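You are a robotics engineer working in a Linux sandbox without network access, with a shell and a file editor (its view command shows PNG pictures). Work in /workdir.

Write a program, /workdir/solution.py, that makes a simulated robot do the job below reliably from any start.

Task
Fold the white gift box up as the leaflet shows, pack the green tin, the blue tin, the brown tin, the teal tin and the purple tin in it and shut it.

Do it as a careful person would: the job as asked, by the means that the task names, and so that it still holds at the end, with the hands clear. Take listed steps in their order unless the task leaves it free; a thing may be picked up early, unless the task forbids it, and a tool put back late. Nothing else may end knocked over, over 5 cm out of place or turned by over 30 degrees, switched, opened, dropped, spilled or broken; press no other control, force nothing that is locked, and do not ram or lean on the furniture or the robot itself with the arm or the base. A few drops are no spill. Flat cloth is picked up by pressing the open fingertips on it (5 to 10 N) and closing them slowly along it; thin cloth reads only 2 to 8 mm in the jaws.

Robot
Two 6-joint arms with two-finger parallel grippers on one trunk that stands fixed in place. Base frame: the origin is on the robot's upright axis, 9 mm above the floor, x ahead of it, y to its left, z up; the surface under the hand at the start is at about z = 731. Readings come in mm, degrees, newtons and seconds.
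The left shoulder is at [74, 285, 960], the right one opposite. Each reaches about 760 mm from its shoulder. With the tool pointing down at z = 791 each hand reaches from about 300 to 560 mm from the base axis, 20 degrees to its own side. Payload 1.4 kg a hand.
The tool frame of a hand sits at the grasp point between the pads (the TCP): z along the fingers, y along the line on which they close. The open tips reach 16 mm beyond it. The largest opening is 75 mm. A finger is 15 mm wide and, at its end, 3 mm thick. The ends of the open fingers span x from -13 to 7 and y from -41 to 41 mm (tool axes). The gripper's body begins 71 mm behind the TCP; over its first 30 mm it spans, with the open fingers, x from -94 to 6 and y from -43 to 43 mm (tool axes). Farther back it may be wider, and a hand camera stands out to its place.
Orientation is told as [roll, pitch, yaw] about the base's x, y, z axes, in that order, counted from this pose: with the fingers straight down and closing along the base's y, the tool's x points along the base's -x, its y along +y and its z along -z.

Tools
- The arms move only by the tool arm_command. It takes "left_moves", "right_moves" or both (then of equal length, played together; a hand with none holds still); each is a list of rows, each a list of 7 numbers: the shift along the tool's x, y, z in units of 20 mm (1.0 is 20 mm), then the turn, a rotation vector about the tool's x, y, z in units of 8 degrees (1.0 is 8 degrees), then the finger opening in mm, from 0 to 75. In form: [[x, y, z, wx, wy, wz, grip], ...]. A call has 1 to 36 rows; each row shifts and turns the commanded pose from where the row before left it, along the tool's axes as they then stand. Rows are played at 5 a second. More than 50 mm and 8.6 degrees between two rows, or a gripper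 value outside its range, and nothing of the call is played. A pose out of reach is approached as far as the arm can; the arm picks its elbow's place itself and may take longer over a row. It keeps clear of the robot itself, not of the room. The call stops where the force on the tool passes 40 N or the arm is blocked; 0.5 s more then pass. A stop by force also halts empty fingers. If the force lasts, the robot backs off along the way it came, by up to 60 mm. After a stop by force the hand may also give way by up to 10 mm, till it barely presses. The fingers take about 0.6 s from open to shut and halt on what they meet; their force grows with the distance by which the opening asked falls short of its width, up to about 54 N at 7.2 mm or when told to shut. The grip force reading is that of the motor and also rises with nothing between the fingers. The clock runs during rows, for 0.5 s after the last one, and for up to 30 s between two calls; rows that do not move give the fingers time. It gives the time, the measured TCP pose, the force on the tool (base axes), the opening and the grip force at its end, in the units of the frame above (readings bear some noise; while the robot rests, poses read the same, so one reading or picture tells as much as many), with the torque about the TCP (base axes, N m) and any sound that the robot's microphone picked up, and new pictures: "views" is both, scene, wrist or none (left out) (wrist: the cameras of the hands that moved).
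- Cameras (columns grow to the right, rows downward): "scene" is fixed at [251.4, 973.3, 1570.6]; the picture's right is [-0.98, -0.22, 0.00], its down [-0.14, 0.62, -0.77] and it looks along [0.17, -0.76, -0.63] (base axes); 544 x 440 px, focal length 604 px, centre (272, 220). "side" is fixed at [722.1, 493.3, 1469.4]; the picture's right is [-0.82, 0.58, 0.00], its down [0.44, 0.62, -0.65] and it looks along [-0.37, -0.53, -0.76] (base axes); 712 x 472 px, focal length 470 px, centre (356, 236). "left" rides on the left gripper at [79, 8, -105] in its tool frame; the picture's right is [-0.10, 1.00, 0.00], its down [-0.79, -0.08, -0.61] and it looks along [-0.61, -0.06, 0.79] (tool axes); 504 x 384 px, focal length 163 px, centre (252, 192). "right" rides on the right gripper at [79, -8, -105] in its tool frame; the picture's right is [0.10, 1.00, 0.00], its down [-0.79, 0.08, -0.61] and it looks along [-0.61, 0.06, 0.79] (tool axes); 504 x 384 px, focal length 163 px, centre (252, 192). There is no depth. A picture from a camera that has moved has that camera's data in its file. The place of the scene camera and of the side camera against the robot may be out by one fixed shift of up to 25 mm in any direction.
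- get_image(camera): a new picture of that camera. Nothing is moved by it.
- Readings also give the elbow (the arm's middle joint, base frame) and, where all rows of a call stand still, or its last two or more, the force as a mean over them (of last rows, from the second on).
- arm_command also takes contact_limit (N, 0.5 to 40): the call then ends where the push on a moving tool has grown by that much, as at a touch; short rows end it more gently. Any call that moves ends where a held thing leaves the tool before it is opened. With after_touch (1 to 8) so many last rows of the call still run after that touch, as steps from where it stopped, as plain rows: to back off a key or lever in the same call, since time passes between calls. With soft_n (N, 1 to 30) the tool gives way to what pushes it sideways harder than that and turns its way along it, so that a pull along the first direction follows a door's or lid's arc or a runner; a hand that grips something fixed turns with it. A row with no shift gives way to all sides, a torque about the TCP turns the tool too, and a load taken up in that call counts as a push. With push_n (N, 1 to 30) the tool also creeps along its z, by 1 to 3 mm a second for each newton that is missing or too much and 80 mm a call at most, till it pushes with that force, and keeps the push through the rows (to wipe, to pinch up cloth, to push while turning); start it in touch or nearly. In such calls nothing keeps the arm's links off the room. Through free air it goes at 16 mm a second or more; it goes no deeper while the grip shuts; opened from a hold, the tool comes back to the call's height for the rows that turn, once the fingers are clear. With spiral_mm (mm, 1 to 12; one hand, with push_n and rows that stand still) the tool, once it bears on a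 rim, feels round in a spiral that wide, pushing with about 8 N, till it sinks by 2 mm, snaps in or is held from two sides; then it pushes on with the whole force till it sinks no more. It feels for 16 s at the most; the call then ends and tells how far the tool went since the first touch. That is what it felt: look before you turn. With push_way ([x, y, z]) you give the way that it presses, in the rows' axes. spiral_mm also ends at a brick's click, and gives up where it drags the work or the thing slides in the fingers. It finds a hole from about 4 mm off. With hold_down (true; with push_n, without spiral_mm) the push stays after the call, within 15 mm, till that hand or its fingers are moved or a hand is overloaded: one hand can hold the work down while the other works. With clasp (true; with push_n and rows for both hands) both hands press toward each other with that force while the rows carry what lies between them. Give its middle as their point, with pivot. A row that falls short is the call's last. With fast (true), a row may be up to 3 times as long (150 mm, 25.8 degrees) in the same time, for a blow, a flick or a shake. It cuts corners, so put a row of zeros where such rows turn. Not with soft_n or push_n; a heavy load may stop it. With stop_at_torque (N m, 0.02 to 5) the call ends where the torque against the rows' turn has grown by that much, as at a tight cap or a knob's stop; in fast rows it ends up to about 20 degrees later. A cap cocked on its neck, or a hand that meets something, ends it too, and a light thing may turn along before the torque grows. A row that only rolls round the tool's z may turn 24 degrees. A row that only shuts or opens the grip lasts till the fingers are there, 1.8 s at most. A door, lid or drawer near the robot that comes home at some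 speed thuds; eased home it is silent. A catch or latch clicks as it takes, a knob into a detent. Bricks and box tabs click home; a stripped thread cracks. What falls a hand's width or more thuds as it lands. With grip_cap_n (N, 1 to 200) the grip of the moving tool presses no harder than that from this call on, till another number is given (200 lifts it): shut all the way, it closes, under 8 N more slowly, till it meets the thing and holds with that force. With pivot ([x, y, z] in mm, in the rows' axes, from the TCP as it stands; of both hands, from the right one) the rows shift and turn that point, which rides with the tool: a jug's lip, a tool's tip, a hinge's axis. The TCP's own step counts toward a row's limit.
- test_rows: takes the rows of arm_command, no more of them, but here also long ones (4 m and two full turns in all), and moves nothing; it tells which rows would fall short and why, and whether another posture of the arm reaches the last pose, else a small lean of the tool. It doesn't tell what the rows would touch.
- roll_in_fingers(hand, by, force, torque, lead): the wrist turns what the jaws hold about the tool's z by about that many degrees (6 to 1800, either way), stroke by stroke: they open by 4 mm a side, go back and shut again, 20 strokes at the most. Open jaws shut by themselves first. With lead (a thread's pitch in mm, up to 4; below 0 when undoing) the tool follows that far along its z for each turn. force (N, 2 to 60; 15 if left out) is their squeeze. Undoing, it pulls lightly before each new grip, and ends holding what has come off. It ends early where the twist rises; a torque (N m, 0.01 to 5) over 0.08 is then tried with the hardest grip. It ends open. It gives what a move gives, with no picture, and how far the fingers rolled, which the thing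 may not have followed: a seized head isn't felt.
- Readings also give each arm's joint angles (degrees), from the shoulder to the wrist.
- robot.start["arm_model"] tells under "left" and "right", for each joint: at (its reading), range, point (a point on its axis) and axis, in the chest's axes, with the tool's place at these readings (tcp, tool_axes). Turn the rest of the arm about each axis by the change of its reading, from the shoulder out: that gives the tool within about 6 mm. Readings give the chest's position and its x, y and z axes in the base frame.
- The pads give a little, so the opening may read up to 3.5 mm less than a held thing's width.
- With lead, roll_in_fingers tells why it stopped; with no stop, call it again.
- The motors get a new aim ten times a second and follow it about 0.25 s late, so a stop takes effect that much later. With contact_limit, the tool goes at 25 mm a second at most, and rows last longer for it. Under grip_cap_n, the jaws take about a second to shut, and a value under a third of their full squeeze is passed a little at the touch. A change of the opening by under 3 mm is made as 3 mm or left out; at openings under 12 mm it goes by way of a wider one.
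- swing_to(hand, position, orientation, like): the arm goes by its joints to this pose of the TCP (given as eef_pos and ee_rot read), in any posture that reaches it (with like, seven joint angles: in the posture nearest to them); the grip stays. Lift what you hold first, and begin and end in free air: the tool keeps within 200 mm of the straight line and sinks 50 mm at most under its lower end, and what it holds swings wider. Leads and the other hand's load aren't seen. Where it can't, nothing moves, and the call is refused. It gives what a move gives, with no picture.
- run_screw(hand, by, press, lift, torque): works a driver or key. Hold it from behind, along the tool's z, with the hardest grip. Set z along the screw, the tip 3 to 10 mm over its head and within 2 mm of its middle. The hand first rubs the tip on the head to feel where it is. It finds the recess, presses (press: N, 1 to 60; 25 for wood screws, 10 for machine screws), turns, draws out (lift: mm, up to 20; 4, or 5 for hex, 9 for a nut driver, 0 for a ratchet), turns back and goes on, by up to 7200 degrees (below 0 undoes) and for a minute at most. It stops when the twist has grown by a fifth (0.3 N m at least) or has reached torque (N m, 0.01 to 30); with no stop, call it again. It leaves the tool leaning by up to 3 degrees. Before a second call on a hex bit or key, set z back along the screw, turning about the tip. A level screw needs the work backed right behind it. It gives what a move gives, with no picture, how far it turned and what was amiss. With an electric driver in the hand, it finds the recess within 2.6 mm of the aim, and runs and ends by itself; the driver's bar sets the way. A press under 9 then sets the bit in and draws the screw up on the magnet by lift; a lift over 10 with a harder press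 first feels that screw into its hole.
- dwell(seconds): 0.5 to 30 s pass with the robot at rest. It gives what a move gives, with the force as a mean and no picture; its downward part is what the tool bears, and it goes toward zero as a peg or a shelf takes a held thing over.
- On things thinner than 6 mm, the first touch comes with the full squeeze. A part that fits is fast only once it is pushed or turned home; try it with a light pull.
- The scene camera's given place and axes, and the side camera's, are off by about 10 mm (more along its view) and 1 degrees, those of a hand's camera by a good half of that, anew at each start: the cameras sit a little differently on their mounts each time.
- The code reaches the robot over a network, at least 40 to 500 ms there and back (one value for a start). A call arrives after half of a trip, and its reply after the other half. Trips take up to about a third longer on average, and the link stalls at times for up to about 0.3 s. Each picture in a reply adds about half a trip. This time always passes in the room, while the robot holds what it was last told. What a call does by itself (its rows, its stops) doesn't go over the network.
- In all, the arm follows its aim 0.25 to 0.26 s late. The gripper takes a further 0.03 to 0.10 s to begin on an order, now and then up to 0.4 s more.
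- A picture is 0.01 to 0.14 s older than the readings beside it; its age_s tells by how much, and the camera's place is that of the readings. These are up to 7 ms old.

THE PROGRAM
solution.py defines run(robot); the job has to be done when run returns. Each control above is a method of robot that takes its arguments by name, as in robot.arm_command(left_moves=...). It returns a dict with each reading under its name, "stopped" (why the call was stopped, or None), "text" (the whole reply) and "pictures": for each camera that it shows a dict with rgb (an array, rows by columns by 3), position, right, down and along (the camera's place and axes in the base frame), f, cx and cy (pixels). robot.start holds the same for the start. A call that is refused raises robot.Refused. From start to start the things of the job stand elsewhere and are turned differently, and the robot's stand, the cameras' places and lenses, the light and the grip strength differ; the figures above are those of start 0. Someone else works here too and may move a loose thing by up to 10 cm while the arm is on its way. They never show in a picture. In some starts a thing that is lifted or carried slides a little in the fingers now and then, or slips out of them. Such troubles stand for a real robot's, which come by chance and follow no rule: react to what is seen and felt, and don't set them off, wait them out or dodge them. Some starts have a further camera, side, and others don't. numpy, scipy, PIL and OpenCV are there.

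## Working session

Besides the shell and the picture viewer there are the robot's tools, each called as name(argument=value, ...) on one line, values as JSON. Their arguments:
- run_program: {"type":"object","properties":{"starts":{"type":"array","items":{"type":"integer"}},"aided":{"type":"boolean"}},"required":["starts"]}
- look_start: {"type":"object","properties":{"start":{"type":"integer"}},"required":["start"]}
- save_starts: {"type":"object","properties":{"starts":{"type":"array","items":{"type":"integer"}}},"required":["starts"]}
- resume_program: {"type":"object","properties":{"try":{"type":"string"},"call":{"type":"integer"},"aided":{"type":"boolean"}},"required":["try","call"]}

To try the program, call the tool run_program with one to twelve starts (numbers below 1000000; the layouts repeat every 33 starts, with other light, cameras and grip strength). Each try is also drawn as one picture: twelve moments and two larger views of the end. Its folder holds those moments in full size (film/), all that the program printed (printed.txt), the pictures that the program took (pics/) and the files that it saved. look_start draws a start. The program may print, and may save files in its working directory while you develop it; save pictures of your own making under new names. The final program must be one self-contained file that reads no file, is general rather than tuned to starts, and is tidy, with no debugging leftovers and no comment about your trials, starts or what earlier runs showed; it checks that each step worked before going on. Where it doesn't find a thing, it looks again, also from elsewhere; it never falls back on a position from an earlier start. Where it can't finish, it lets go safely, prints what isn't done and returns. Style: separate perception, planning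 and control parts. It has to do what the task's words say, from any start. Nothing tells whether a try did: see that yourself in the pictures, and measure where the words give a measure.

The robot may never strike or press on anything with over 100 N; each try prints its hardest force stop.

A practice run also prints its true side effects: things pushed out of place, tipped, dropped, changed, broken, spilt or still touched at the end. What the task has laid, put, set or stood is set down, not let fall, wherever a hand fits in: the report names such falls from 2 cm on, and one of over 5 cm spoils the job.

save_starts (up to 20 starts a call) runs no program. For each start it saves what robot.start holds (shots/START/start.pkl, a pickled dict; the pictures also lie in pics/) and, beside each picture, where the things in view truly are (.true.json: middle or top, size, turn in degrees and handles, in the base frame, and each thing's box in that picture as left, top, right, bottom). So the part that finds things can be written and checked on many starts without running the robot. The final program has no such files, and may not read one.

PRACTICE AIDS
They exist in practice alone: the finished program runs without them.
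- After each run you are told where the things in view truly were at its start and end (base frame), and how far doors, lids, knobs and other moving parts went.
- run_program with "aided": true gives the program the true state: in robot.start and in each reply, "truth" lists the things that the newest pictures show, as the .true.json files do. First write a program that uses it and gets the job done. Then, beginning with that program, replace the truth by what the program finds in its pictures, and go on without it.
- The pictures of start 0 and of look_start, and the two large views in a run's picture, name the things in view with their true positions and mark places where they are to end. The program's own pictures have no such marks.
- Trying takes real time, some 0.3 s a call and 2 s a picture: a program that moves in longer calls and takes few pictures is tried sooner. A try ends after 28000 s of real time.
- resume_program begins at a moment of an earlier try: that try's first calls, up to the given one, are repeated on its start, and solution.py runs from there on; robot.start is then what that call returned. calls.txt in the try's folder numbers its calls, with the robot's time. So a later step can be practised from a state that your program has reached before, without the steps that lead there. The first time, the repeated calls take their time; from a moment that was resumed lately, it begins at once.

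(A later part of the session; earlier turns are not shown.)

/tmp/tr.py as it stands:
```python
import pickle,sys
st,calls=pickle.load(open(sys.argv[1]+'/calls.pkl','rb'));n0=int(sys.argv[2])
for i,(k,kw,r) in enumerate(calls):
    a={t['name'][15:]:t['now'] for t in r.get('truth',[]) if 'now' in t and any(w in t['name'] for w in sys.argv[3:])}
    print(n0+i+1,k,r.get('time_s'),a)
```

```bash
cd /workdir && cat src/d_see.py
```

```text
# ---------------------------------------------------------------------------
# Perception
# ---------------------------------------------------------------------------

class View:
    """One picture with its lens and the arm readings that go with it."""

    def __init__(self, name, picture, joints, gaps):
        self.name, self.joints, self.gaps = name, joints, gaps
        self.rgb = np.asarray(picture["rgb"], np.uint8)
        self.stated, self.in_box = camera_pose(picture), None
        self.focal = picture["f"]
        self.centre = vec(picture["cx"], picture["cy"]) - 0.5
        self.grey = cv2.GaussianBlur(self.rgb.astype(np.float32) @ np.float32([0.55, 0.4, 0.05]), (0, 0), 0.7)
        self.slopes = np.dstack(np.gradient(np.log(self.grey + 15))[::-1])
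        self.colour = cv2.GaussianBlur(self.rgb.astype(np.float32), (0, 0), 1.0) + 5
        self.paleness = np.log(self.grey + 15) / 2 - 3 * coolness(self.colour)

    def edge_evidence(self, pixels, normals):
        """How plainly edges with these normals run through the pixels; edges that coincide count once."""
        if not len(pixels):
            return 0.0
        offsets = np.arange(-2, 3)
        slopes = sample(self.slopes, pixels[:, None] + offsets[:, None] * normals[:, None])
        across = np.abs((slopes * normals[:, None]).sum(-1))
        along = np.abs((slopes * (normals[:, None, ::-1] * (1, -1))).sum(-1))
        plain = np.maximum(0, across - 2 * along) ** 2
        strength = (plain / (plain + 0.02 ** 2) * (1 - offsets ** 2 / 8)).max(1)
        crowd = (np.exp(-np.minimum(cdist(pixels, pixels, "sqeuclidean") / 12, 20)) * (normals @ normals.T) ** 2).sum(1)
        return np.sum((strength - 0.4) / crowd)

    def likeness(self, like, unlike):
        """-1 to 1 for each pixel: how much its colour is that within one mask rather than that within another."""
        bins = (40 * np.clip(10 * np.log(self.grey + 15) - 27, 0, 29).astype(int)
                + np.clip(60 * coolness(self.colour) + 15, 0, 39).astype(int))
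        a, b = (ndimage.gaussian_filter(np.bincount(bins[mask], minlength=1200).reshape(30, 40) / max(1, mask.sum()), (2, 0.8))
                for mask in (like, unlike))
        return ((a - b) / (a + b + 1e-3)).ravel()[bins]

    def silhouette(self, angles):
        mask, to_camera = np.zeros(self.grey.shape, np.uint8), inverse(self.in_box)
        for name, frame in panel_frames(angles).items():
            faces = self.project(apply(to_camera @ frame, PANELS[name].outline + vec([EZ], [-EZ]) * CARD / 2))
            for corners in np.round(16 * np.clip(faces, -2e3, 2e3)).astype(np.int32):
                cv2.fillPoly(mask, [corners], 1, shift=4)
        return mask > 0

    def project(self, points):
        return self.centre + self.focal * points[..., :2] / np.maximum(points[..., 2:], 1.0)

    def rays(self, pixels):
        flat = (np.asarray(pixels, float) - self.centre) / self.focal
        return np.concatenate([flat, np.ones_like(flat[..., :1])], -1)

    def shows(self, points, border=3):
        pixels = self.project(points)
        size = self.grey.shape[::-1]
        return (points[..., 2] > 15) & ((pixels > border) & (pixels < np.subtract(size, border + 1))).all(-1)

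    def normal_rates(self, points, normals):
        """Pixels moved along each picture normal per mm that a point moves (camera axes)."""
        depth = points[:, 2:]
        return self.focal / depth * np.c_[normals, -(normals * points[:, :2] / depth).sum(1)]


def coolness(colours):
    """Above zero for the blue and green of the bench tops, about zero for card."""
    cool, red = colours[..., 1:].max(-1), colours[..., 0]
    return (cool - red) / (cool + red)


def masked(image, hidden):
    """The image with no value where it is hidden, nor from its border on."""
    return np.pad(np.where(hidden, np.nan, image)[1:-1, 1:-1], 1, constant_values=np.nan).astype(np.float32)


def sample(image, pixels):
    count = pixels.size // 2
    rows = np.resize(np.clip(pixels, -1e4, 1e4).astype(np.float32), (count // 512 + 1, 512, 2))
    values = cv2.remap(image, rows, None, cv2.INTER_LINEAR, borderMode=cv2.BORDER_REPLICATE)
    return values.reshape(-1, *image.shape[2:])[:count].reshape(pixels.shape[:-1] + image.shape[2:])


def nearest_steps(grey, pixels, normals, spread, either_way):
    """Offset along each normal of the likeliest step from bright to dark, and its contrast."""
    reach = int(min(30, np.ceil(2.5 * spread.max()))) + 2
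    offsets = np.arange(-reach - 2, reach + 3)
    along = np.c_[-normals[:, 1], normals[:, 0]][:, None]
    line = pixels[:, None] + offsets[:, None] * normals[:, None]
    profile = sum(sample(grey, line + shift * along) for shift in (-1.5, 0, 1.5)) / 3
    drop = profile[:, :-2] - profile[:, 2:]
    drop = np.where(either_way[:, None], np.abs(drop), drop)
    before, here, after = drop[:, :-2], drop[:, 1:-1], drop[:, 2:]
    contrast = np.maximum(here, 0) / (np.maximum(profile[:, :-4], profile[:, 4:]) + 15)
    merit = np.sqrt(np.minimum(contrast, 0.3)) * np.exp(-0.5 * (offsets[2:-2] / (1.5 * spread[:, None] + 1)) ** 2)
    rows, best = np.arange(len(pixels)), np.argmax(merit * (here >= before) * (here >= after), 1)
    a, b, c = before[rows, best], here[rows, best], after[rows, best]
    return offsets[best + 2] + np.clip(0.5 * (a - c) / (a - 2 * b + c - 1e-6), -1, 1), contrast[rows, best]


def robust_step(rates, misses, weights, tolerance, prior_information, current):
    """One Gauss-Newton step that lets outliers fade; gives the step and the information."""
    step = np.zeros(len(current))
    for widen in (2.0, 1.4, 1.0, 1.0):
        fade = 1 / (1 + ((misses - rates @ step) / (widen * tolerance)) ** 2) ** 2
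        weighted = rates.T * (weights * fade)
        information = weighted @ rates + prior_information
        step = np.linalg.solve(information, weighted @ misses - prior_information @ current)
    return step, information


class BoxEdges:
    """Points along the cut edges and creases of the blank, and which of them a camera sees."""

    SPACING, GRID, CORNER = 5.0, 2.0, vec(-140, -195)

    def __init__(self):
        self.names = list(PANELS)
        rows = []
        for index, panel in enumerate(PANELS.values()):
            for edge in panel.free_edges:
                rows += self._along(panel.outline[edge], panel.outline[edge + 1], index, False)
            if panel.parent:
                rows += self._along(panel.outline[-1], panel.outline[0], index, True)
        for x0, x1, y0, y1 in SLOTS:
            rows += self._along(vec(x1 - 2, y0, CARD / 2), vec(x0 + 2, y0, CARD / 2), 0, False)
            rows += self._along(vec(x0 + 2, y1, CARD / 2), vec(x1 - 2, y1, CARD / 2), 0, False)
        self.points, self.outward, self.panel, self.crease = (np.array(column) for column in zip(*rows))
        self.parent = np.array([self.names.index(p.parent or "floor") for p in PANELS.values()])
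        self.carries = np.eye(len(self.names), dtype=bool)
        for index in range(1, len(self.names)):
            self.carries[index] |= self.carries[self.parent[index]]
        self.labels = np.full((int(560 * self.GRID), int(280 * self.GRID)), 255, np.uint8)
        for index, panel in enumerate(PANELS.values()):
            cv2.fillPoly(self.labels, [self._cells(panel.outline)], index)
        for x0, x1, y0, y1 in SLOTS:
            cv2.fillPoly(self.labels, [self._cells(np.array([(x0, y0), (x1, y0), (x1, y1), (x0, y1)]))], 255)

    def _along(self, a, b, index, crease):
        count = max(1, round(np.linalg.norm(b - a) / self.SPACING))
        return [(a + (k + 0.5) / count * (b - a), np.cross(unit(b - a), EZ), index, crease) for k in range(count)]

    def _cells(self, points):
        cells = np.round((points[..., :2] - self.CORNER) * self.GRID)
        return np.clip(cells, 0, np.subtract(self.labels.shape[::-1], 1)).astype(np.int32)

    def hanging_on(self, creases):
        return self.carries[self.panel][:, [self.names.index(name) for name in creases]].any(1)

    def covers(self, points):
        """Whether points (box axes) lie under the flat blank."""
        cells = self._cells(points)
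        return self.labels[cells[..., 1], cells[..., 0]] < 255

    def hits(self, frames, eye, points):
        """For each panel and ray from the eye through a point: how far behind the point they meet."""
        rays = unit(points - eye)
        origins = np.einsum("pji,pj->pi", frames[:, :3, :3], eye - frames[:, :3, 3])
        local = rays @ frames[:, :3, :3]
        depth = (CARD / 2 - origins[:, 2:]) / np.where(np.abs(local[..., 2]) < 1e-6, 1e-6, local[..., 2])
        cells = self._cells(origins[:, None] + depth[..., None] * local)
        met = (self.labels[cells[..., 1], cells[..., 0]] == np.arange(len(frames))[:, None]) & (depth > 0)
        return np.where(met, depth - np.linalg.norm(points - eye, axis=1), np.inf)

    def visible(self, frames, eye, chosen=slice(None)):
        """Index, place and outward direction of the points in sight; the card's half thickness
        as a vector where its cut face shows; and whether more card lies behind them."""
        index = np.arange(len(self.points))[chosen]
        panel, crease = self.panel[index], self.crease[index]
        own, parent = frames[panel], frames[self.parent[panel]]
        points = np.einsum("nij,nj->ni", own[:, :3, :3], self.points[index]) + own[:, :3, 3]
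        outward = np.einsum("nij,nj->ni", own[:, :3, :3], self.outward[index])
        face, parent_face = own[:, :3, 2], parent[:, :3, 2]
        to_eye = unit(eye - points)
        facing, parent_facing = (face * to_eye).sum(1), (parent_face * to_eye).sum(1)
        aside = unit(np.cross(np.cross(face, outward), to_eye))
        aside *= np.sign((aside * outward).sum(1))[:, None]
        cut_shows = ((outward * to_eye).sum(1) > 0) & ~crease
        ridge = crease & (facing * parent_facing < 0)
        near = np.sign(facing)[:, None] * face * CARD / 2
        bend = (face * parent_face).sum(1)
        corner = (near + np.sign(parent_facing)[:, None] * parent_face * CARD / 2) / np.maximum(1 + bend, 0.7)[:, None]
        points = points + np.where(ridge[:, None], aside * CARD * 0.43,
                                   np.where(crease[:, None], corner, near * ~cut_shows[:, None]))
        depth = self.hits(frames, eye, points + aside * np.where(cut_shows, 2.5, 1.2)[:, None])
        columns = np.arange(len(index))
        depth[panel, columns] = np.inf
        depth[self.parent[panel[crease]], columns[crease]] = np.inf
        depth = depth.min(0)
        keep = (depth > np.where(crease, -1, 4)) & ~(crease & (bend > 0.9))
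        on_card = np.isfinite(depth) | (crease & ~ridge)
        return index[keep], points[keep], aside[keep], (near * cut_shows[:, None])[keep], on_card[keep]


class Estimator:
    """A Kalman filter over the box's place and creases and the errors of the arms and cameras,
    fed by the edges of the box in the pictures."""

    PLAY = vec(0.2, 0.15, 0.25, 0.6, 0.5, 0.4)
    ROCK = vec(0.3, 0.15, 0.15)
    FINGER_OUTLINE = np.array([(7.1, 23.4, -57), (7, 21.6, -49.2), (6.6, 6.4, -12), (6.3, 1.8, 14.6),
                               (6.3, 0, 14.6), (-7.6, 0, 14.6), (-17.6, 0, 4), (-39.4, 0, -30)])

    def __init__(self, arms):
        self.arms, self.edges = arms, BoxEdges()
        self.blocks, means, spreads = {}, [], []
        parts = [("place", np.zeros(4), np.ones(4)), ("rock", np.zeros(3), self.ROCK),
                 ("angles", np.zeros(len(CREASES)), np.full(len(CREASES), 0.05))]
        for name in HANDS:
            parts += [((name, "offset"), np.zeros(6), vec(1.3, 0.8, 0.9, 2.3, 2.3, 1.5)),
                      ((name, "sag"), vec(0, 0.03, 0.15, 0.3, 0.3, 0), vec(0.01, 0.06, 0.15, 0.3, 0.4, 0.01)),
                      ((name, "play"), np.zeros(6), self.PLAY),
                      ((name, "slack"), np.zeros(3), np.full(3, 2.0)),
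                      ((name, "mount"), np.zeros(6), vec(3, 3, 6, 0.45, 0.45, 0.45))]
        parts += [((name, "mount"), np.zeros(6), vec(13, 13, 18, 0.8, 0.8, 0.8)) for name in ("scene", "side")]
        for key, mean, spread in parts:
            self.blocks[key] = np.arange(len(means), len(means) + len(mean))
            means += list(mean)
            spreads += list(spread)
        self.state, self.covariance = np.array(means), np.diag(np.square(spreads))
        self.clutter = np.zeros((0, 4))

    def part(self, key, state=None):
        return (self.state if state is None else state)[self.blocks[key]]

    def reset(self, indices, values, spreads):
        self.covariance[indices, :] = self.covariance[:, indices] = 0
        self.covariance[indices, indices] = np.square(spreads)
        self.state[indices] = values

    def box(self, state=None):
        """The box's axes as it lies flat on the bench."""
        x, y, z, yaw = self.part("place", state)
        return pose(turn(EZ, yaw), (x, y, z))

    def angles(self):
        return dict(zip(CREASES, self.part("angles")))

    def angle_spread(self, name):
        index = self.blocks["angles"][CREASES.index(name)]
        return np.sqrt(self.covariance[index, index])

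    def expect_angle(self, name, degrees, spread):
        self.reset(self.blocks["angles"][CREASES.index(name)], degrees, spread)

    def expect_shift(self, millimetres, degrees, box=None):
        indices = self.blocks["place"][[0, 1, 3]]
        self.covariance[indices, indices] += np.square([millimetres, millimetres, degrees])
        if box is not None:
            self.state[indices] = box[0, 3], box[1, 3], azimuth(box[:3, 0])

    def arm_moved(self, name, joint_travel):
        indices = self.blocks[name, "play"]
        kept = 0.9 * np.exp(-joint_travel / 40)
        self.state[indices] *= kept
        self.covariance[indices, :] *= kept
        self.covariance[:, indices] *= kept
        self.covariance[indices, indices] += (1 - kept ** 2) * self.PLAY ** 2

    def joint_error(self, name, joints, state=None):
        return (self.part((name, "offset"), state) + self.part((name, "play"), state)
                + self.part((name, "sag"), state) * self.arms[name].weight_torques(joints))

    def tool(self, name, joints, state=None):
        """Where a tool truly is at these joint readings."""
        tool = self.arms[name].chain(joints + self.joint_error(name, joints, state))[0]
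        return tool @ pose(None, self.part((name, "slack"), state))

    def readings_for(self, name, tool):
        """The joint readings at which a tool truly stands at this pose."""
        joints = self.arms[name].solve(tool @ pose(None, -self.part((name, "slack"))))[0]
        return joints - self.joint_error(name, joints)

    def mount(self, name, state=None):
        return self.arms[name].camera @ twist(self.part((name, "mount"), state))

    def camera(self, view, state=None):
        if view.name in HANDS:
            return self.tool(view.name, view.joints[view.name], state) @ self.mount(view.name, state)
        return view.stated @ twist(self.part((view.name, "mount"), state))

    def _camera_in_box(self, view, state=None):
        return inverse(self.box(state) @ twist(np.r_[0, 0, self.part("rock", state), 0])) @ self.camera(view, state)

    def hidden(self, view, by_tins=True):
        """Mask of the pixels that the robot or a tin covers."""
        mask = np.zeros(view.grey.shape, np.uint8)
        to_camera = inverse(self.camera(view))
        spheres = [self.clutter] * by_tins
        for name in HANDS:
            if name == view.name:
                mask |= self._own_hand(view)
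            else:
                centres, radii = self.arms[name].hull(self.tool(name, view.joints[name]), view.gaps[name])
                spheres.append(np.c_[centres, radii + 5])
        spheres = np.vstack(spheres)
        centres = apply(to_camera, spheres[:, :3])
        rows, columns = mask.shape
        rays = unit(view.rays(np.stack(np.meshgrid(np.arange(2, columns, 4), np.arange(2, rows, 4)), -1)))
        faces = (CHEST + vec([-8], [8]) - inverse(to_camera)[:3, 3])[:, None, None] / (rays @ to_camera[:3, :3] + 1e-9)
        covered = behind_spheres(rays, centres, spheres[:, 3]) | (faces.min(0).max(-1, initial=0) < faces.max(0).min(-1))
        return mask | cv2.resize(covered.astype(np.uint8), (columns, rows), interpolation=cv2.INTER_NEAREST)

    def _own_hand(self, view):
        mask = np.zeros(view.grey.shape, np.uint8)
        opening = (0, view.gaps[view.name] / 2, 0)
        tip = np.array([(7, 0, 16), (-8, 0, 16), (7, 2, 16), (7, 7, -12), (7, 0, -12), (-30, 0, -12)]) + opening
        root = np.array([(7, 7, -12), (-30, 0, -12), (7, 23, -49), (7, 25, -62), (7, 0, -62),
                         (-85, 0, -52), (-85, 24, -66)]) + opening
        body = np.array([(x, y, z) for x in (7, -94) for y in (-45, 45) for z in (-58, -85)]
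                        + [(-15, y, -150) for y in (-30, 30)])
        for piece in (tip, root, tip * (1, -1, 1), root * (1, -1, 1), body):
            pixels = view.project(apply(inverse(self.mount(view.name)), piece))
            cv2.fillConvexPoly(mask, cv2.convexHull(pixels.astype(np.int32)), 1)
        return cv2.dilate(mask, np.ones((9, 9), np.uint8))

    def see_fingers(self, view):
        """Find how a hand's camera sits on its mount from the outline of its fingers."""
        points, along = [], []
        for edge, count in enumerate((5, 12, 12, 2, 0, 6, 8)):
            a, b = self.FINGER_OUTLINE[edge:edge + 2] + (0, view.gaps[view.name] / 2, 0)
            points += [a + (k + 0.5) / count * (b - a) for k in range(count)]
            along += [unit(b - a)] * count
        points = np.vstack([points, np.multiply(points, (1, -1, 1))])
        along = np.vstack([along, np.multiply(along, (-1, 1, -1))])
        indices = self.blocks[view.name, "mount"]
        prior = self.covariance[np.ix_(indices, indices)] + np.diag(np.square([0.2, 0.2, 0.4, 0.03, 0.03, 0.1]))
        change = np.zeros(6)
        for spread in (6, 4, 3, 2, 1.2, 0.8, 0.6):
            to_camera = inverse(self.mount(view.name) @ twist(change))
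            local = apply(to_camera, points)
            pixels = view.project(local)
            normals = unit(view.project(apply(to_camera, points + 0.1 * along)) - pixels)[:, ::-1] * (1, -1)
            misses, contrast = nearest_steps(view.grey, pixels, normals, np.full(len(pixels), spread),
                                             np.zeros(len(pixels), bool))
            rate = view.normal_rates(local, normals)
            step, information = robust_step(-np.c_[rate, np.radians(np.cross(local, rate))], misses,
                                            (contrast > 0.08) / spread ** 2, spread, np.linalg.inv(prior), change)
            change += step
        quality = np.mean((np.abs(misses) < 1) & (contrast > 0.08))
        if quality > 0.6:
            self._absorb(np.eye(len(self.state))[indices], prior, change, information)
        return quality

    def feel(self, name, joints, spot, height):
        """Take in that the fingertip at a spot of a hand bears on something of that height; gives how far off that was."""
        corners = [(x, spot[1] + y, FINGER_END) for x in (-7.5, 7.5) for y in (-2, 2)]

        def above(state):
            return apply(inverse(self.box(state)) @ self.tool(name, joints, state), corners)[:, 2].min() - height

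        miss, noise = above(self.state), 0.7 ** 2
        rates = np.array([[above(self.state + 0.01 * row) - miss for row in np.eye(len(self.state))]]) / 0.01
        prior = rates @ self.covariance @ rates.T
        if abs(miss) < 13:
            self._absorb(rates, prior, -miss * prior[0] / (prior[0] + noise), 1 / prior + 1 / noise)
        return miss

    def _absorb(self, rates, prior, change, information):
        gain = self.covariance @ rates.T @ np.linalg.inv(prior)
        self.state += gain @ change
        self.covariance -= gain @ (prior - np.linalg.inv(information)) @ gain.T
        self.covariance = (self.covariance + self.covariance.T) / 2

    def _view_rates(self, view, camera):
        """How the camera's pose against the box, and the creases, follow from the state."""
        rates = np.zeros((6 + len(CREASES), len(self.state)))
        rates[6:, self.blocks["angles"]] = np.eye(len(CREASES))
        for key, indices in self.blocks.items():
            if key in ("place", "rock") or key[0] == view.name:
                for index in indices:
                    state = self.state.copy()
                    state[index] += 0.01
                    moved = self._camera_in_box(view, state)
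                    rates[:6, index] = np.r_[apply(inverse(camera), moved[:3, 3]), rotation_between(camera, moved)] / 0.01
        return rates

    def _outline(self, view, hidden, camera, angles, chosen=slice(None)):
        """The box's edge points in a picture, as the model has them."""
        frames = np.array(list(panel_frames(dict(zip(CREASES, angles))).values()))
        index, points, aside, thickness, on_card = self.edges.visible(frames, camera[:3, 3], chosen)
        to_camera = inverse(camera)
        keep = view.shows(apply(to_camera, points))
        cells = np.round(view.project(apply(to_camera, points[keep]))).astype(int)
        keep[keep] = hidden[cells[:, 1], cells[:, 0]] == 0
        local = apply(to_camera, points[keep])
        normals = unit((aside[keep] @ camera[:3, :3])[:, :2])
        rate = view.normal_rates(local, normals)
        return SimpleNamespace(frames=frames, panel=self.edges.panel[index[keep]], points=points[keep], local=local,
                               pixels=view.project(local), normals=normals, rate=rate, on_card=on_card[keep],
                               band=np.abs((rate * (thickness[keep] @ camera[:3, :3])).sum(1)))

    def _outline_rates(self, outline, camera):
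        columns = [-outline.rate, -np.radians(np.cross(outline.local, outline.rate))]
        rate = outline.rate @ camera[:3, :3].T
        for index, name in enumerate(CREASES, 1):
            frame, panel = outline.frames[index], PANELS[name]
            motion = np.cross(frame[:3, :3] @ panel.axis, outline.points - apply(frame, panel.hinge))
            columns.append(np.radians((motion * rate).sum(1)) * self.edges.carries[outline.panel, index])
        return np.column_stack(columns)

    def rate_angles(self, view, trials):
        """How well a picture's edges and colours bear out each trial, a dict of angles for some of the creases."""
        hidden, trials = self.hidden(view), [{**self.angles(), **trial} for trial in trials]
        shapes, shown = [view.silhouette(angles) for angles in trials], hidden == 0
        sure, possible = np.all(shapes, 0), ndimage.maximum_filter(np.any(shapes, 0), 5)
        card = view.likeness(ndimage.minimum_filter(sure, 5) & shown, ndimage.maximum_filter(possible, 45) & ~possible & shown)
        card *= shown & ~ndimage.maximum_filter(sure, 3)
        outlines = (self._outline(view, hidden, view.in_box, angles.values()) for angles in trials)
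        return np.array([view.edge_evidence(outline.pixels, outline.normals) + 0.06 * card[shape].sum()
                         for outline, shape in zip(outlines, shapes)])

    def search(self, view, millimetres, degrees, without=()):
        """The slide of the box over the bench that best fits its silhouette to a picture, and how well."""
        camera, hidden = self._camera_in_box(view), self.hidden(view)
        frames = np.array(list(panel_frames(self.angles()).values()))
        _, points, aside, _, on_card = self.edges.visible(frames, camera[:3, 3], ~self.edges.hanging_on(without))
        points, aside = points[~on_card][::2], aside[~on_card][::2]
        if len(points) < 10:
            return 0.0, np.eye(4)
        paleness = masked(view.paleness, hidden)
        best = (0.0, np.eye(4))
        for step, reach, swing in ((12, millimetres, degrees), (4, 16, 4)):
            pairs = np.array([points - step * aside, points + step * aside])
            shifts = square_grid(step, reach)
            around, best = best[1], (-1.0, best[1])
            for yaw in np.arange(-swing, swing + 0.1, step / 4):
                to_camera = inverse(camera) @ around
                local = apply(to_camera @ pose(turn(EZ, yaw)), pairs) + (shifts @ to_camera[:3, :3].T)[:, None, None]
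                values = sample(paleness, view.project(local.astype(np.float32)))
                scores = np.nansum(np.clip((values[:, 0] - values[:, 1]) / 0.5, 0, 1) - 0.35, 1) / len(points)
                if scores.max() > best[0]:
                    best = (scores.max(), around @ pose(turn(EZ, yaw), shifts[scores.argmax()]))
        return best

    def see_box(self, view, slide=None, without=()):
        """Fit the box, but for what hangs on some creases, to a picture and take the result in, beginning
        where a search has found it if there was one. Gives the share of edges that fit."""
        hidden, start = self.hidden(view), self._camera_in_box(view)
        view.in_box, rates = start, self._view_rates(view, start)
        noise = np.r_[0.4, 0.4, 0.6, 0.1, 0.1, 0.1, np.minimum(1.0, [self.angle_spread(n) for n in CREASES])]
        prior = rates @ self.covariance @ rates.T + np.diag(noise ** 2)
        first = start if slide is None else inverse(slide) @ start
        change = np.r_[apply(inverse(start), first[:3, 3]), rotation_between(start, first), np.zeros(len(CREASES))]
        for narrowing in (1.0, 0.7, 0.45, 0.28, 0.15, 0.07, 0.03, 0.0):
            camera = start @ twist(change[:6])
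            outline = self._outline(view, hidden, camera, self.part("angles") + change[6:], ~self.edges.hanging_on(without))
            if len(outline.pixels) < 25:
                return 0.0
            slopes = self._outline_rates(outline, camera)
            spread = narrowing * np.minimum(np.sqrt(((slopes @ prior) * slopes).sum(1)), 14 if slide is None else 5)
            spread += 0.6 + 0.4 * outline.band
            misses, contrast = nearest_steps(view.grey, outline.pixels, outline.normals, spread, outline.on_card)
            misses -= 0.6 * np.clip(misses, -outline.band, outline.band)
            trust = np.clip(contrast / np.where(outline.on_card, 0.06, 0.12) - 0.3, 0, 1) / (1 + outline.on_card)
            step, information = robust_step(slopes, misses, 0.5 * trust / spread ** 2, spread,
                                            np.linalg.inv(prior), change)
            change += step
        fits = (np.abs(misses) < 1.2 + 0.4 * outline.band) & (trust > 0.1)
        quality = np.average(fits, weights=np.where(outline.on_card, 0.2, 1))
        self.last = (view, hidden, outline, fits)  # DEV
        if quality > 0.45:
            self._absorb(rates, prior, change, information)
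            view.in_box = start @ twist(change[:6])
        return quality
```

```bash
cd /workdir && cat src/d_seeb.py src/d_seec.py; cat pl.py; cat vw.py; cat tr.py | head -30
```

```text
TIN_RADIUS, TIN_HEIGHT = 25.0, 26.0
TIN_HUES = {"green": 125, "blue": 225, "brown": 22, "teal": 180, "purple": 272}
TIN_SPOTS = np.array([(x, y + 2, CARD) for x, y in ((0, 0), *product((-46, 46), (-46, 46)))])


def tin_scores(view, camera, hidden, feet, colour):
    """Up to 1: how much of the outline of a tin of that colour a picture shows at each place."""
    around = heading(np.arange(0, 360, 15))
    rim = feet[:, None] + TIN_RADIUS * around
    rim[..., 2] += TIN_HEIGHT * (((camera[:3, 3] - rim) * around).sum(-1) < 0)
    on, beyond = view.project(apply(inverse(camera), [rim, rim + 3 * around]).astype(np.float32))
    step = beyond - on + 1.2 * unit(beyond - on)
    toward, off = np.moveaxis(view.colour @ heading(vec(0, 120, 240) - TIN_HUES[colour])[:, :2], -1, 0)
    likeness = masked(np.maximum(toward - 0.9 * np.abs(off), 0), hidden)
    inside, outside = sample(likeness, on - step), sample(likeness, on + step)
    return np.nansum(np.tanh(3 * np.maximum(0, inside - outside) / (inside + 20)), 1) / len(around)


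def find_tin(estimator, view, colour, around, reach):
    """The likeliest place of a tin's foot within `reach` of a point, and its score."""
    camera, hidden = estimator.box() @ view.in_box, estimator.hidden(view, False)
    for step, extent in ((4, reach), (1, 7)):
        feet = around + square_grid(step, extent)
        scores = tin_scores(view, camera, hidden, feet, colour)
        around = feet[scores.argmax()]
    return np.average(feet, 0, np.exp((scores - scores.max()) / 0.02)), scores.max()


def find_tins(estimator, views, colours, feet, vacant=True, least=0.55):
    """Where the tins of these colours stand among the vacant places of a square grid, by the pictures together.
    Those not seen are left out."""
    size = round(np.sqrt(len(feet)))
    sights = [(view, estimator.box() @ view.in_box, estimator.hidden(view, False)) for view in views]
    scores = {colour: np.array([cv2.dilate(tin_scores(*sight, feet, colour).reshape(size, size), np.ones((5, 5))).ravel()
                                for sight in sights]).reshape(len(views), len(feet)) for colour in colours}
    found = {}
    while scores:
        votes = {colour: (each ** 4).sum(0) * vacant for colour, each in scores.items()}
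        colour = max(votes, key=lambda name: votes[name].max())
        spot = votes[colour].argmax()
        seen = [(*find_tin(estimator, view, colour, feet[spot], 16), view.name in HANDS)
                for view, score in zip(views, scores.pop(colour)[:, spot]) if score > least]
        if seen:
            found[colour] = np.average([place for place, _, _ in seen], 0,
                                       [score ** 8 * (1 + 3 * close) for _, score, close in seen])
            vacant = vacant & (np.linalg.norm(feet - found[colour], axis=1) > 1.7 * TIN_RADIUS)
    return found


class Bench:
    """A plan of the bench top, made while the blank lies flat: its near edge and the things that stand on it.
    Its axes have their origin on the edge in front of the robot, x across the bench."""

    CELL, CORNER, SHAPE = 5.0, vec(-100, -900, 0), (170, 340, 76)
    HEIGHT_BY_WIDTH = (0, 45, 50), (0, 90, 280)

    def __init__(self, estimator, views, tins):
        self.frame = self._near_edge(estimator, views)
        cells = np.moveaxis(np.indices(self.SHAPE[:2] + (1,))[..., 0], 0, -1)
        local = self.CORNER + self.CELL * cells
        points = apply(self.frame, local)
        ours = estimator.edges.covers(apply(inverse(estimator.box()), points))
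        for tin in tins:
            ours |= np.linalg.norm(points - tin, axis=-1) < TIN_RADIUS + 6
        clear = self._seen_bare(estimator, views, points) | ndimage.binary_dilation(ours, iterations=2)
        taken = ndimage.binary_opening(~clear & (local[..., 0] > 10) & (points[..., 0] > CHEST[1, 0] + 30), np.ones((4, 6)))
        inward = ndimage.distance_transform_edt(taken, (self.CELL, 1e4))
        solid = np.interp(inward, *self.HEIGHT_BY_WIDTH)[..., None] > self.CELL * np.arange(self.SHAPE[2])
        self.distances = ndimage.distance_transform_edt(~solid, self.CELL).astype(np.float32)

    def room(self, points):
        """How far points are from the things on the bench."""
        cells = np.rint((apply(inverse(self.frame), points) - self.CORNER) / self.CELL).astype(int)
        return self.distances[tuple(np.moveaxis(np.clip(cells, 0, np.subtract(self.SHAPE, 1)), -1, 0))]

    def inset(self, points):
        """How far points lie behind the near edge."""
        return apply(inverse(self.frame), points)[..., 0]

    def _near_edge(self, estimator, views):
        level = estimator.box()[2, 3]
        points = (square_grid(self.CELL, 500) + (400, 0, level)).reshape(201, 201, 3)
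        bare = points[self._seen_bare(estimator, views, points)]
        best = (-np.inf, None)
        for angle in np.arange(-60, 60, 0.5):
            counts = np.histogram(bare @ heading(angle), np.arange(0, 500, 2.5))[0]
            rise = np.convolve(counts, np.r_[np.ones(10), -2 * np.ones(10)], "valid")
            if rise.max() > best[0]:
                best = (rise.max(), pose(turn(EZ, angle), 2.5 * (rise.argmax() + 8) * heading(angle) + level * EZ))
        return best[1]

    @staticmethod
    def _seen_bare(estimator, views, points):
        card = estimator.edges.covers(apply(inverse(estimator.box()), points))
        border, bare = ndimage.binary_dilation(card, iterations=6) & ~card, np.zeros(card.shape, bool)
        for view in views:
            local = apply(inverse(estimator.box() @ view.in_box), points)
            tint = sample(masked(coolness(view.colour), estimator.hidden(view)), view.project(local))
            tints = [tint[region & np.isfinite(tint)] for region in (card, border)]
            if min(map(len, tints)) > 50:
                bare |= ndimage.binary_erosion(tint > np.mean([np.median(values) for values in tints]))
        return bare


class Scene:
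    """What is known of the box, the tins and the bench, kept up to date from pictures."""

    def __init__(self, estimator):
        self.estimator, self.bench, self.surveyed = estimator, None, []
        self.loose, self.packed, self.setbacks = {}, {}, []

    def tins(self, without=()):
        """Where the tins' feet are, in base axes."""
        packed = {colour: apply(self.estimator.box(), spot) for colour, spot in self.packed.items()}
        return [place for colour, place in {**self.loose, **packed}.items() if colour not in without]

    def find_blank(self, views):
        """Search the whole bench for the flat blank; says whether it was there."""
        estimator = self.estimator
        estimator.reset(estimator.blocks["place"], (400, 100, 740, 0), (1, 1, 10, 1))
        score, slide = max((estimator.search(view, 290, 180) for view in views), key=lambda found: found[0])
        estimator.expect_shift(30, 6, estimator.box() @ slide)
        return score > 0.14

    def survey(self, views):
        """Take in pictures of the flat blank, and draw up the bench and the tins from all so far."""
        estimator = self.estimator
        for view in sorted(views, key=lambda view: -estimator.search(view, 72, 12)[0]):
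            if view.name in HANDS:
                estimator.see_fingers(view)
            score, slide = estimator.search(view, 72, 12)
            if score > 0.06 and estimator.see_box(view, slide) > 0.6:
                self.surveyed.append(view)
        self.loose = find_tins(estimator, self.surveyed, TIN_HUES, self._everywhere())
        self.bench = Bench(estimator, self.surveyed, self.loose.values())

    def follow_box(self, view, without=()):
        """Take in a picture of the box, which may have been moved; gives the share of edges that fit."""
        estimator = self.estimator
        estimator.clutter = tin_spheres(self.tins())
        estimator.expect_shift(1.5, 0.7)
        here, (there, slide) = estimator.search(view, 0, 0, without)[0], estimator.search(view, 120, 45, without)
        if there > max(0.25, here + 0.12):
            estimator.expect_shift(25, 6, estimator.box() @ slide)
        return estimator.see_box(view, without=without)

    def read_angles(self, views, scans):
        """Find the box by its other parts, then take from each list of trials the one that the pictures bear out best."""
        unsure = scans[0][0]
        misfits = [view for view in views if self.follow_box(view, unsure) < 0.6]
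        fitting = [view for view in views if view not in misfits or self.follow_box(view, unsure) > 0.6]
        for trials in scans:
            scores = sum(self.estimator.rate_angles(view, trials) for view in fitting or views)
            for name, angle in trials[scores.argmax()].items():
                self.estimator.expect_angle(name, angle, 3)
        for view in views:
            self.follow_box(view)

    def follow_tins(self, views):
        """Look for the loose tins that aren't where they were, and for those that are missing."""
        for colour in TIN_HUES:
            if colour in self.loose:
                if all(find_tin(self.estimator, view, colour, self.loose[colour], 16)[1] < 0.6 for view in views):
                    self.sight_tin(views, colour, self.loose[colour] + square_grid(5, 135))
            elif colour not in self.packed:
                self.sight_tin(views, colour, self._everywhere())

    def sight_tin(self, views, colour, feet):
        """Look for a tin at the places of a square grid and note where it is; says whether it was seen."""
        vacant = self.bench.inset(feet) > 15
        for other in self.tins([colour]):
            vacant &= np.linalg.norm(feet - other, axis=1) > 1.4 * TIN_RADIUS
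        found = find_tins(self.estimator, views, [colour], feet, vacant, 0.62)
        if found:
            self.note_tin(colour, found[colour])
        return bool(found)

    def note_tin(self, colour, place):
        """A tin counts as packed on one of the floor's spots, as loose elsewhere, and as missing with no place."""
        self.loose.pop(colour, None)
        self.packed.pop(colour, None)
        if place is not None:
            inside = apply(inverse(self.estimator.box()), place)
            if np.linalg.norm(TIN_SPOTS - inside, axis=1).min() < 11:
                self.packed[colour] = inside
            else:
                self.loose[colour] = place

    def _everywhere(self):
        return apply(self.estimator.box(), (60, -100, 0)) + square_grid(5, 460)


def tin_spheres(feet):
    return np.array([(*(foot + TIN_HEIGHT / 2 * EZ), TIN_RADIUS + 4) for foot in feet]).reshape(-1, 4)
exec(open('/workdir/dev.py').read())
exec(open('/workdir/exp/harness.py').read().split('class Spy')[0])
def ck(run,k):
    c=pickle.load(open(f'/workdir/runs/{run}/{k}.ck','rb'));E=Estimator({h:ArmModel(h,c['start']) for h in HANDS});E.state,E.covariance=c['E']
    S=Scene(E);B=S.bench=Bench.__new__(Bench);B.frame=c['frame'];B.distances=c['dist'].astype('f4');S.loose,S.packed=c['tins'];return S,E,c
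ST=folding_steps()
if __name__=='__main__' and len(sys.argv)>3:
  for run in sys.argv[3:]:
    S,E,c=ck(run,sys.argv[1]);a=E.angles();print(run,f0(E.part('place')))
    for i in range(int(sys.argv[1]),int(sys.argv[2])+1):
        try: x,h,cost=plan_step(Planner(S,angles=a),ST[i]);print('  ',i,f'{cost:.1f}',fpr(x),'|',h and fpr(h))
        except Trouble as t: print('  ',i,t)
        a={**a,**ST[i].leaves}
exec(open('/workdir/dev.py').read())
def load(run):
    d=sorted(glob.glob(f'/workdir/runs/{run}*'))[0] if not run.startswith('/') else run
    start,vs=pickle.load(open(d+'/views.pkl','rb'));return Estimator({h:ArmModel(h,start) for h in HANDS}),vs
def mk(E,p,state=True):
    v=View(p['name'],dict(p['pic'],rgb=cv2.imdecode(p['png'],1)),p['joints'],p['gaps'])
    if state: E.state,E.covariance=p['state'].copy(),p['cov'].astype(float)
    v.in_box=E._camera_in_box(v);return v
def draw(E,v,angles=None,size=420,names=None,pad=25):
    a={**E.angles(),**(angles or {})};o=E._outline(v,E.hidden(v),v.in_box,a.values());F=panel_frames(a)
    P=v.project(apply(inverse(v.in_box),np.vstack([apply(F[n],PANELS[n].outline) for n in names or PANELS])));H,W=v.grey.shape
    lo=np.clip(P.min(0)-pad,0,(W-20,H-20)).astype(int);hi=np.clip(P.max(0)+pad,lo+19,(W,H)).astype(int);k=size/(hi-lo).max()
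    I=cv2.resize(v.rgb[lo[1]:hi[1],lo[0]:hi[0],::-1],None,fx=k,fy=k,interpolation=cv2.INTER_CUBIC)
    for p,c in zip(o.pixels,o.on_card): cv2.circle(I,tuple(int(round(x)) for x in (p-lo+.5)*k-.5),0 if size<400 else 1,(255,100,0) if c else (0,255,0),-1)
    return I
if __name__=='__main__' and len(sys.argv)>2:
    E,vs=load(sys.argv[1]);a,b=map(int,sys.argv[2:4]);ims=[];names=sys.argv[4].split(',') if len(sys.argv)>4 else None
    for p in vs:
        if a<=p['n']<=b:
            v=mk(E,p);q=vs[min(p['k']+1,len(vs)-1)]
            for k,x in p['ang'].items(): E.expect_angle(k,x,2)
            S=Scene(E);S.loose,S.packed=p['loose'],p['packed'];ql=S.follow_box(v);I=draw(E,v,names=names);cv2.putText(I,f"{p['n']} {p['name']} {ql:.2f}",(3,14),0,.5,(0,255,255));ims.append(I)
    grid(ims,min(3,len(ims)))
exec(open('/workdir/dev.py').read())
h=open('/workdir/exp/harness.py').read();exec(h[:h.index('class Spy')])
d=sorted(glob.glob(f'/workdir/runs/{sys.argv[1]}*'))[0];C=pickle.load(open(d+'/calls.pkl','rb'));a,b=map(int,sys.argv[2:4]);ang={};shown={};B=np.eye(4);bt=''
for n,k,kw,r in C:
    for t in r.get('truth',[]):
        if t['name']=='white gift box': B=pose(turn(EZ,t['yaw']),[*t['centre'][:2],t['foot_top_z'][0]]) if t['tilt']<3 else B;bt=f0([*t['centre'],t['yaw'],t['tilt']])
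        elif 'now' in t and t['name'][15:] in TN: ang[TN[t['name'][15:]]]=t['now']
    ch={k:v for k,v in ang.items() if abs(v-shown.get(k,0))>1.5};shown.update(ch)
    if a<=n<=b and k!='get_image':
        print(n,k[:3],len(kw.get('left_moves') or kw.get('right_moves') or []),*[f"{x[0]}{f0(apply(inverse(B)@tool_reading(r,x),TIPS))}F{f0(B[:3,:3].T@r[x+'_contact_force'])}g{r[x+'_finger_gap']:.0f}" for x in HANDS if x+'_moves' in kw],bt,*[f'{k}={v:.0f}' for k,v in ch.items()])
```

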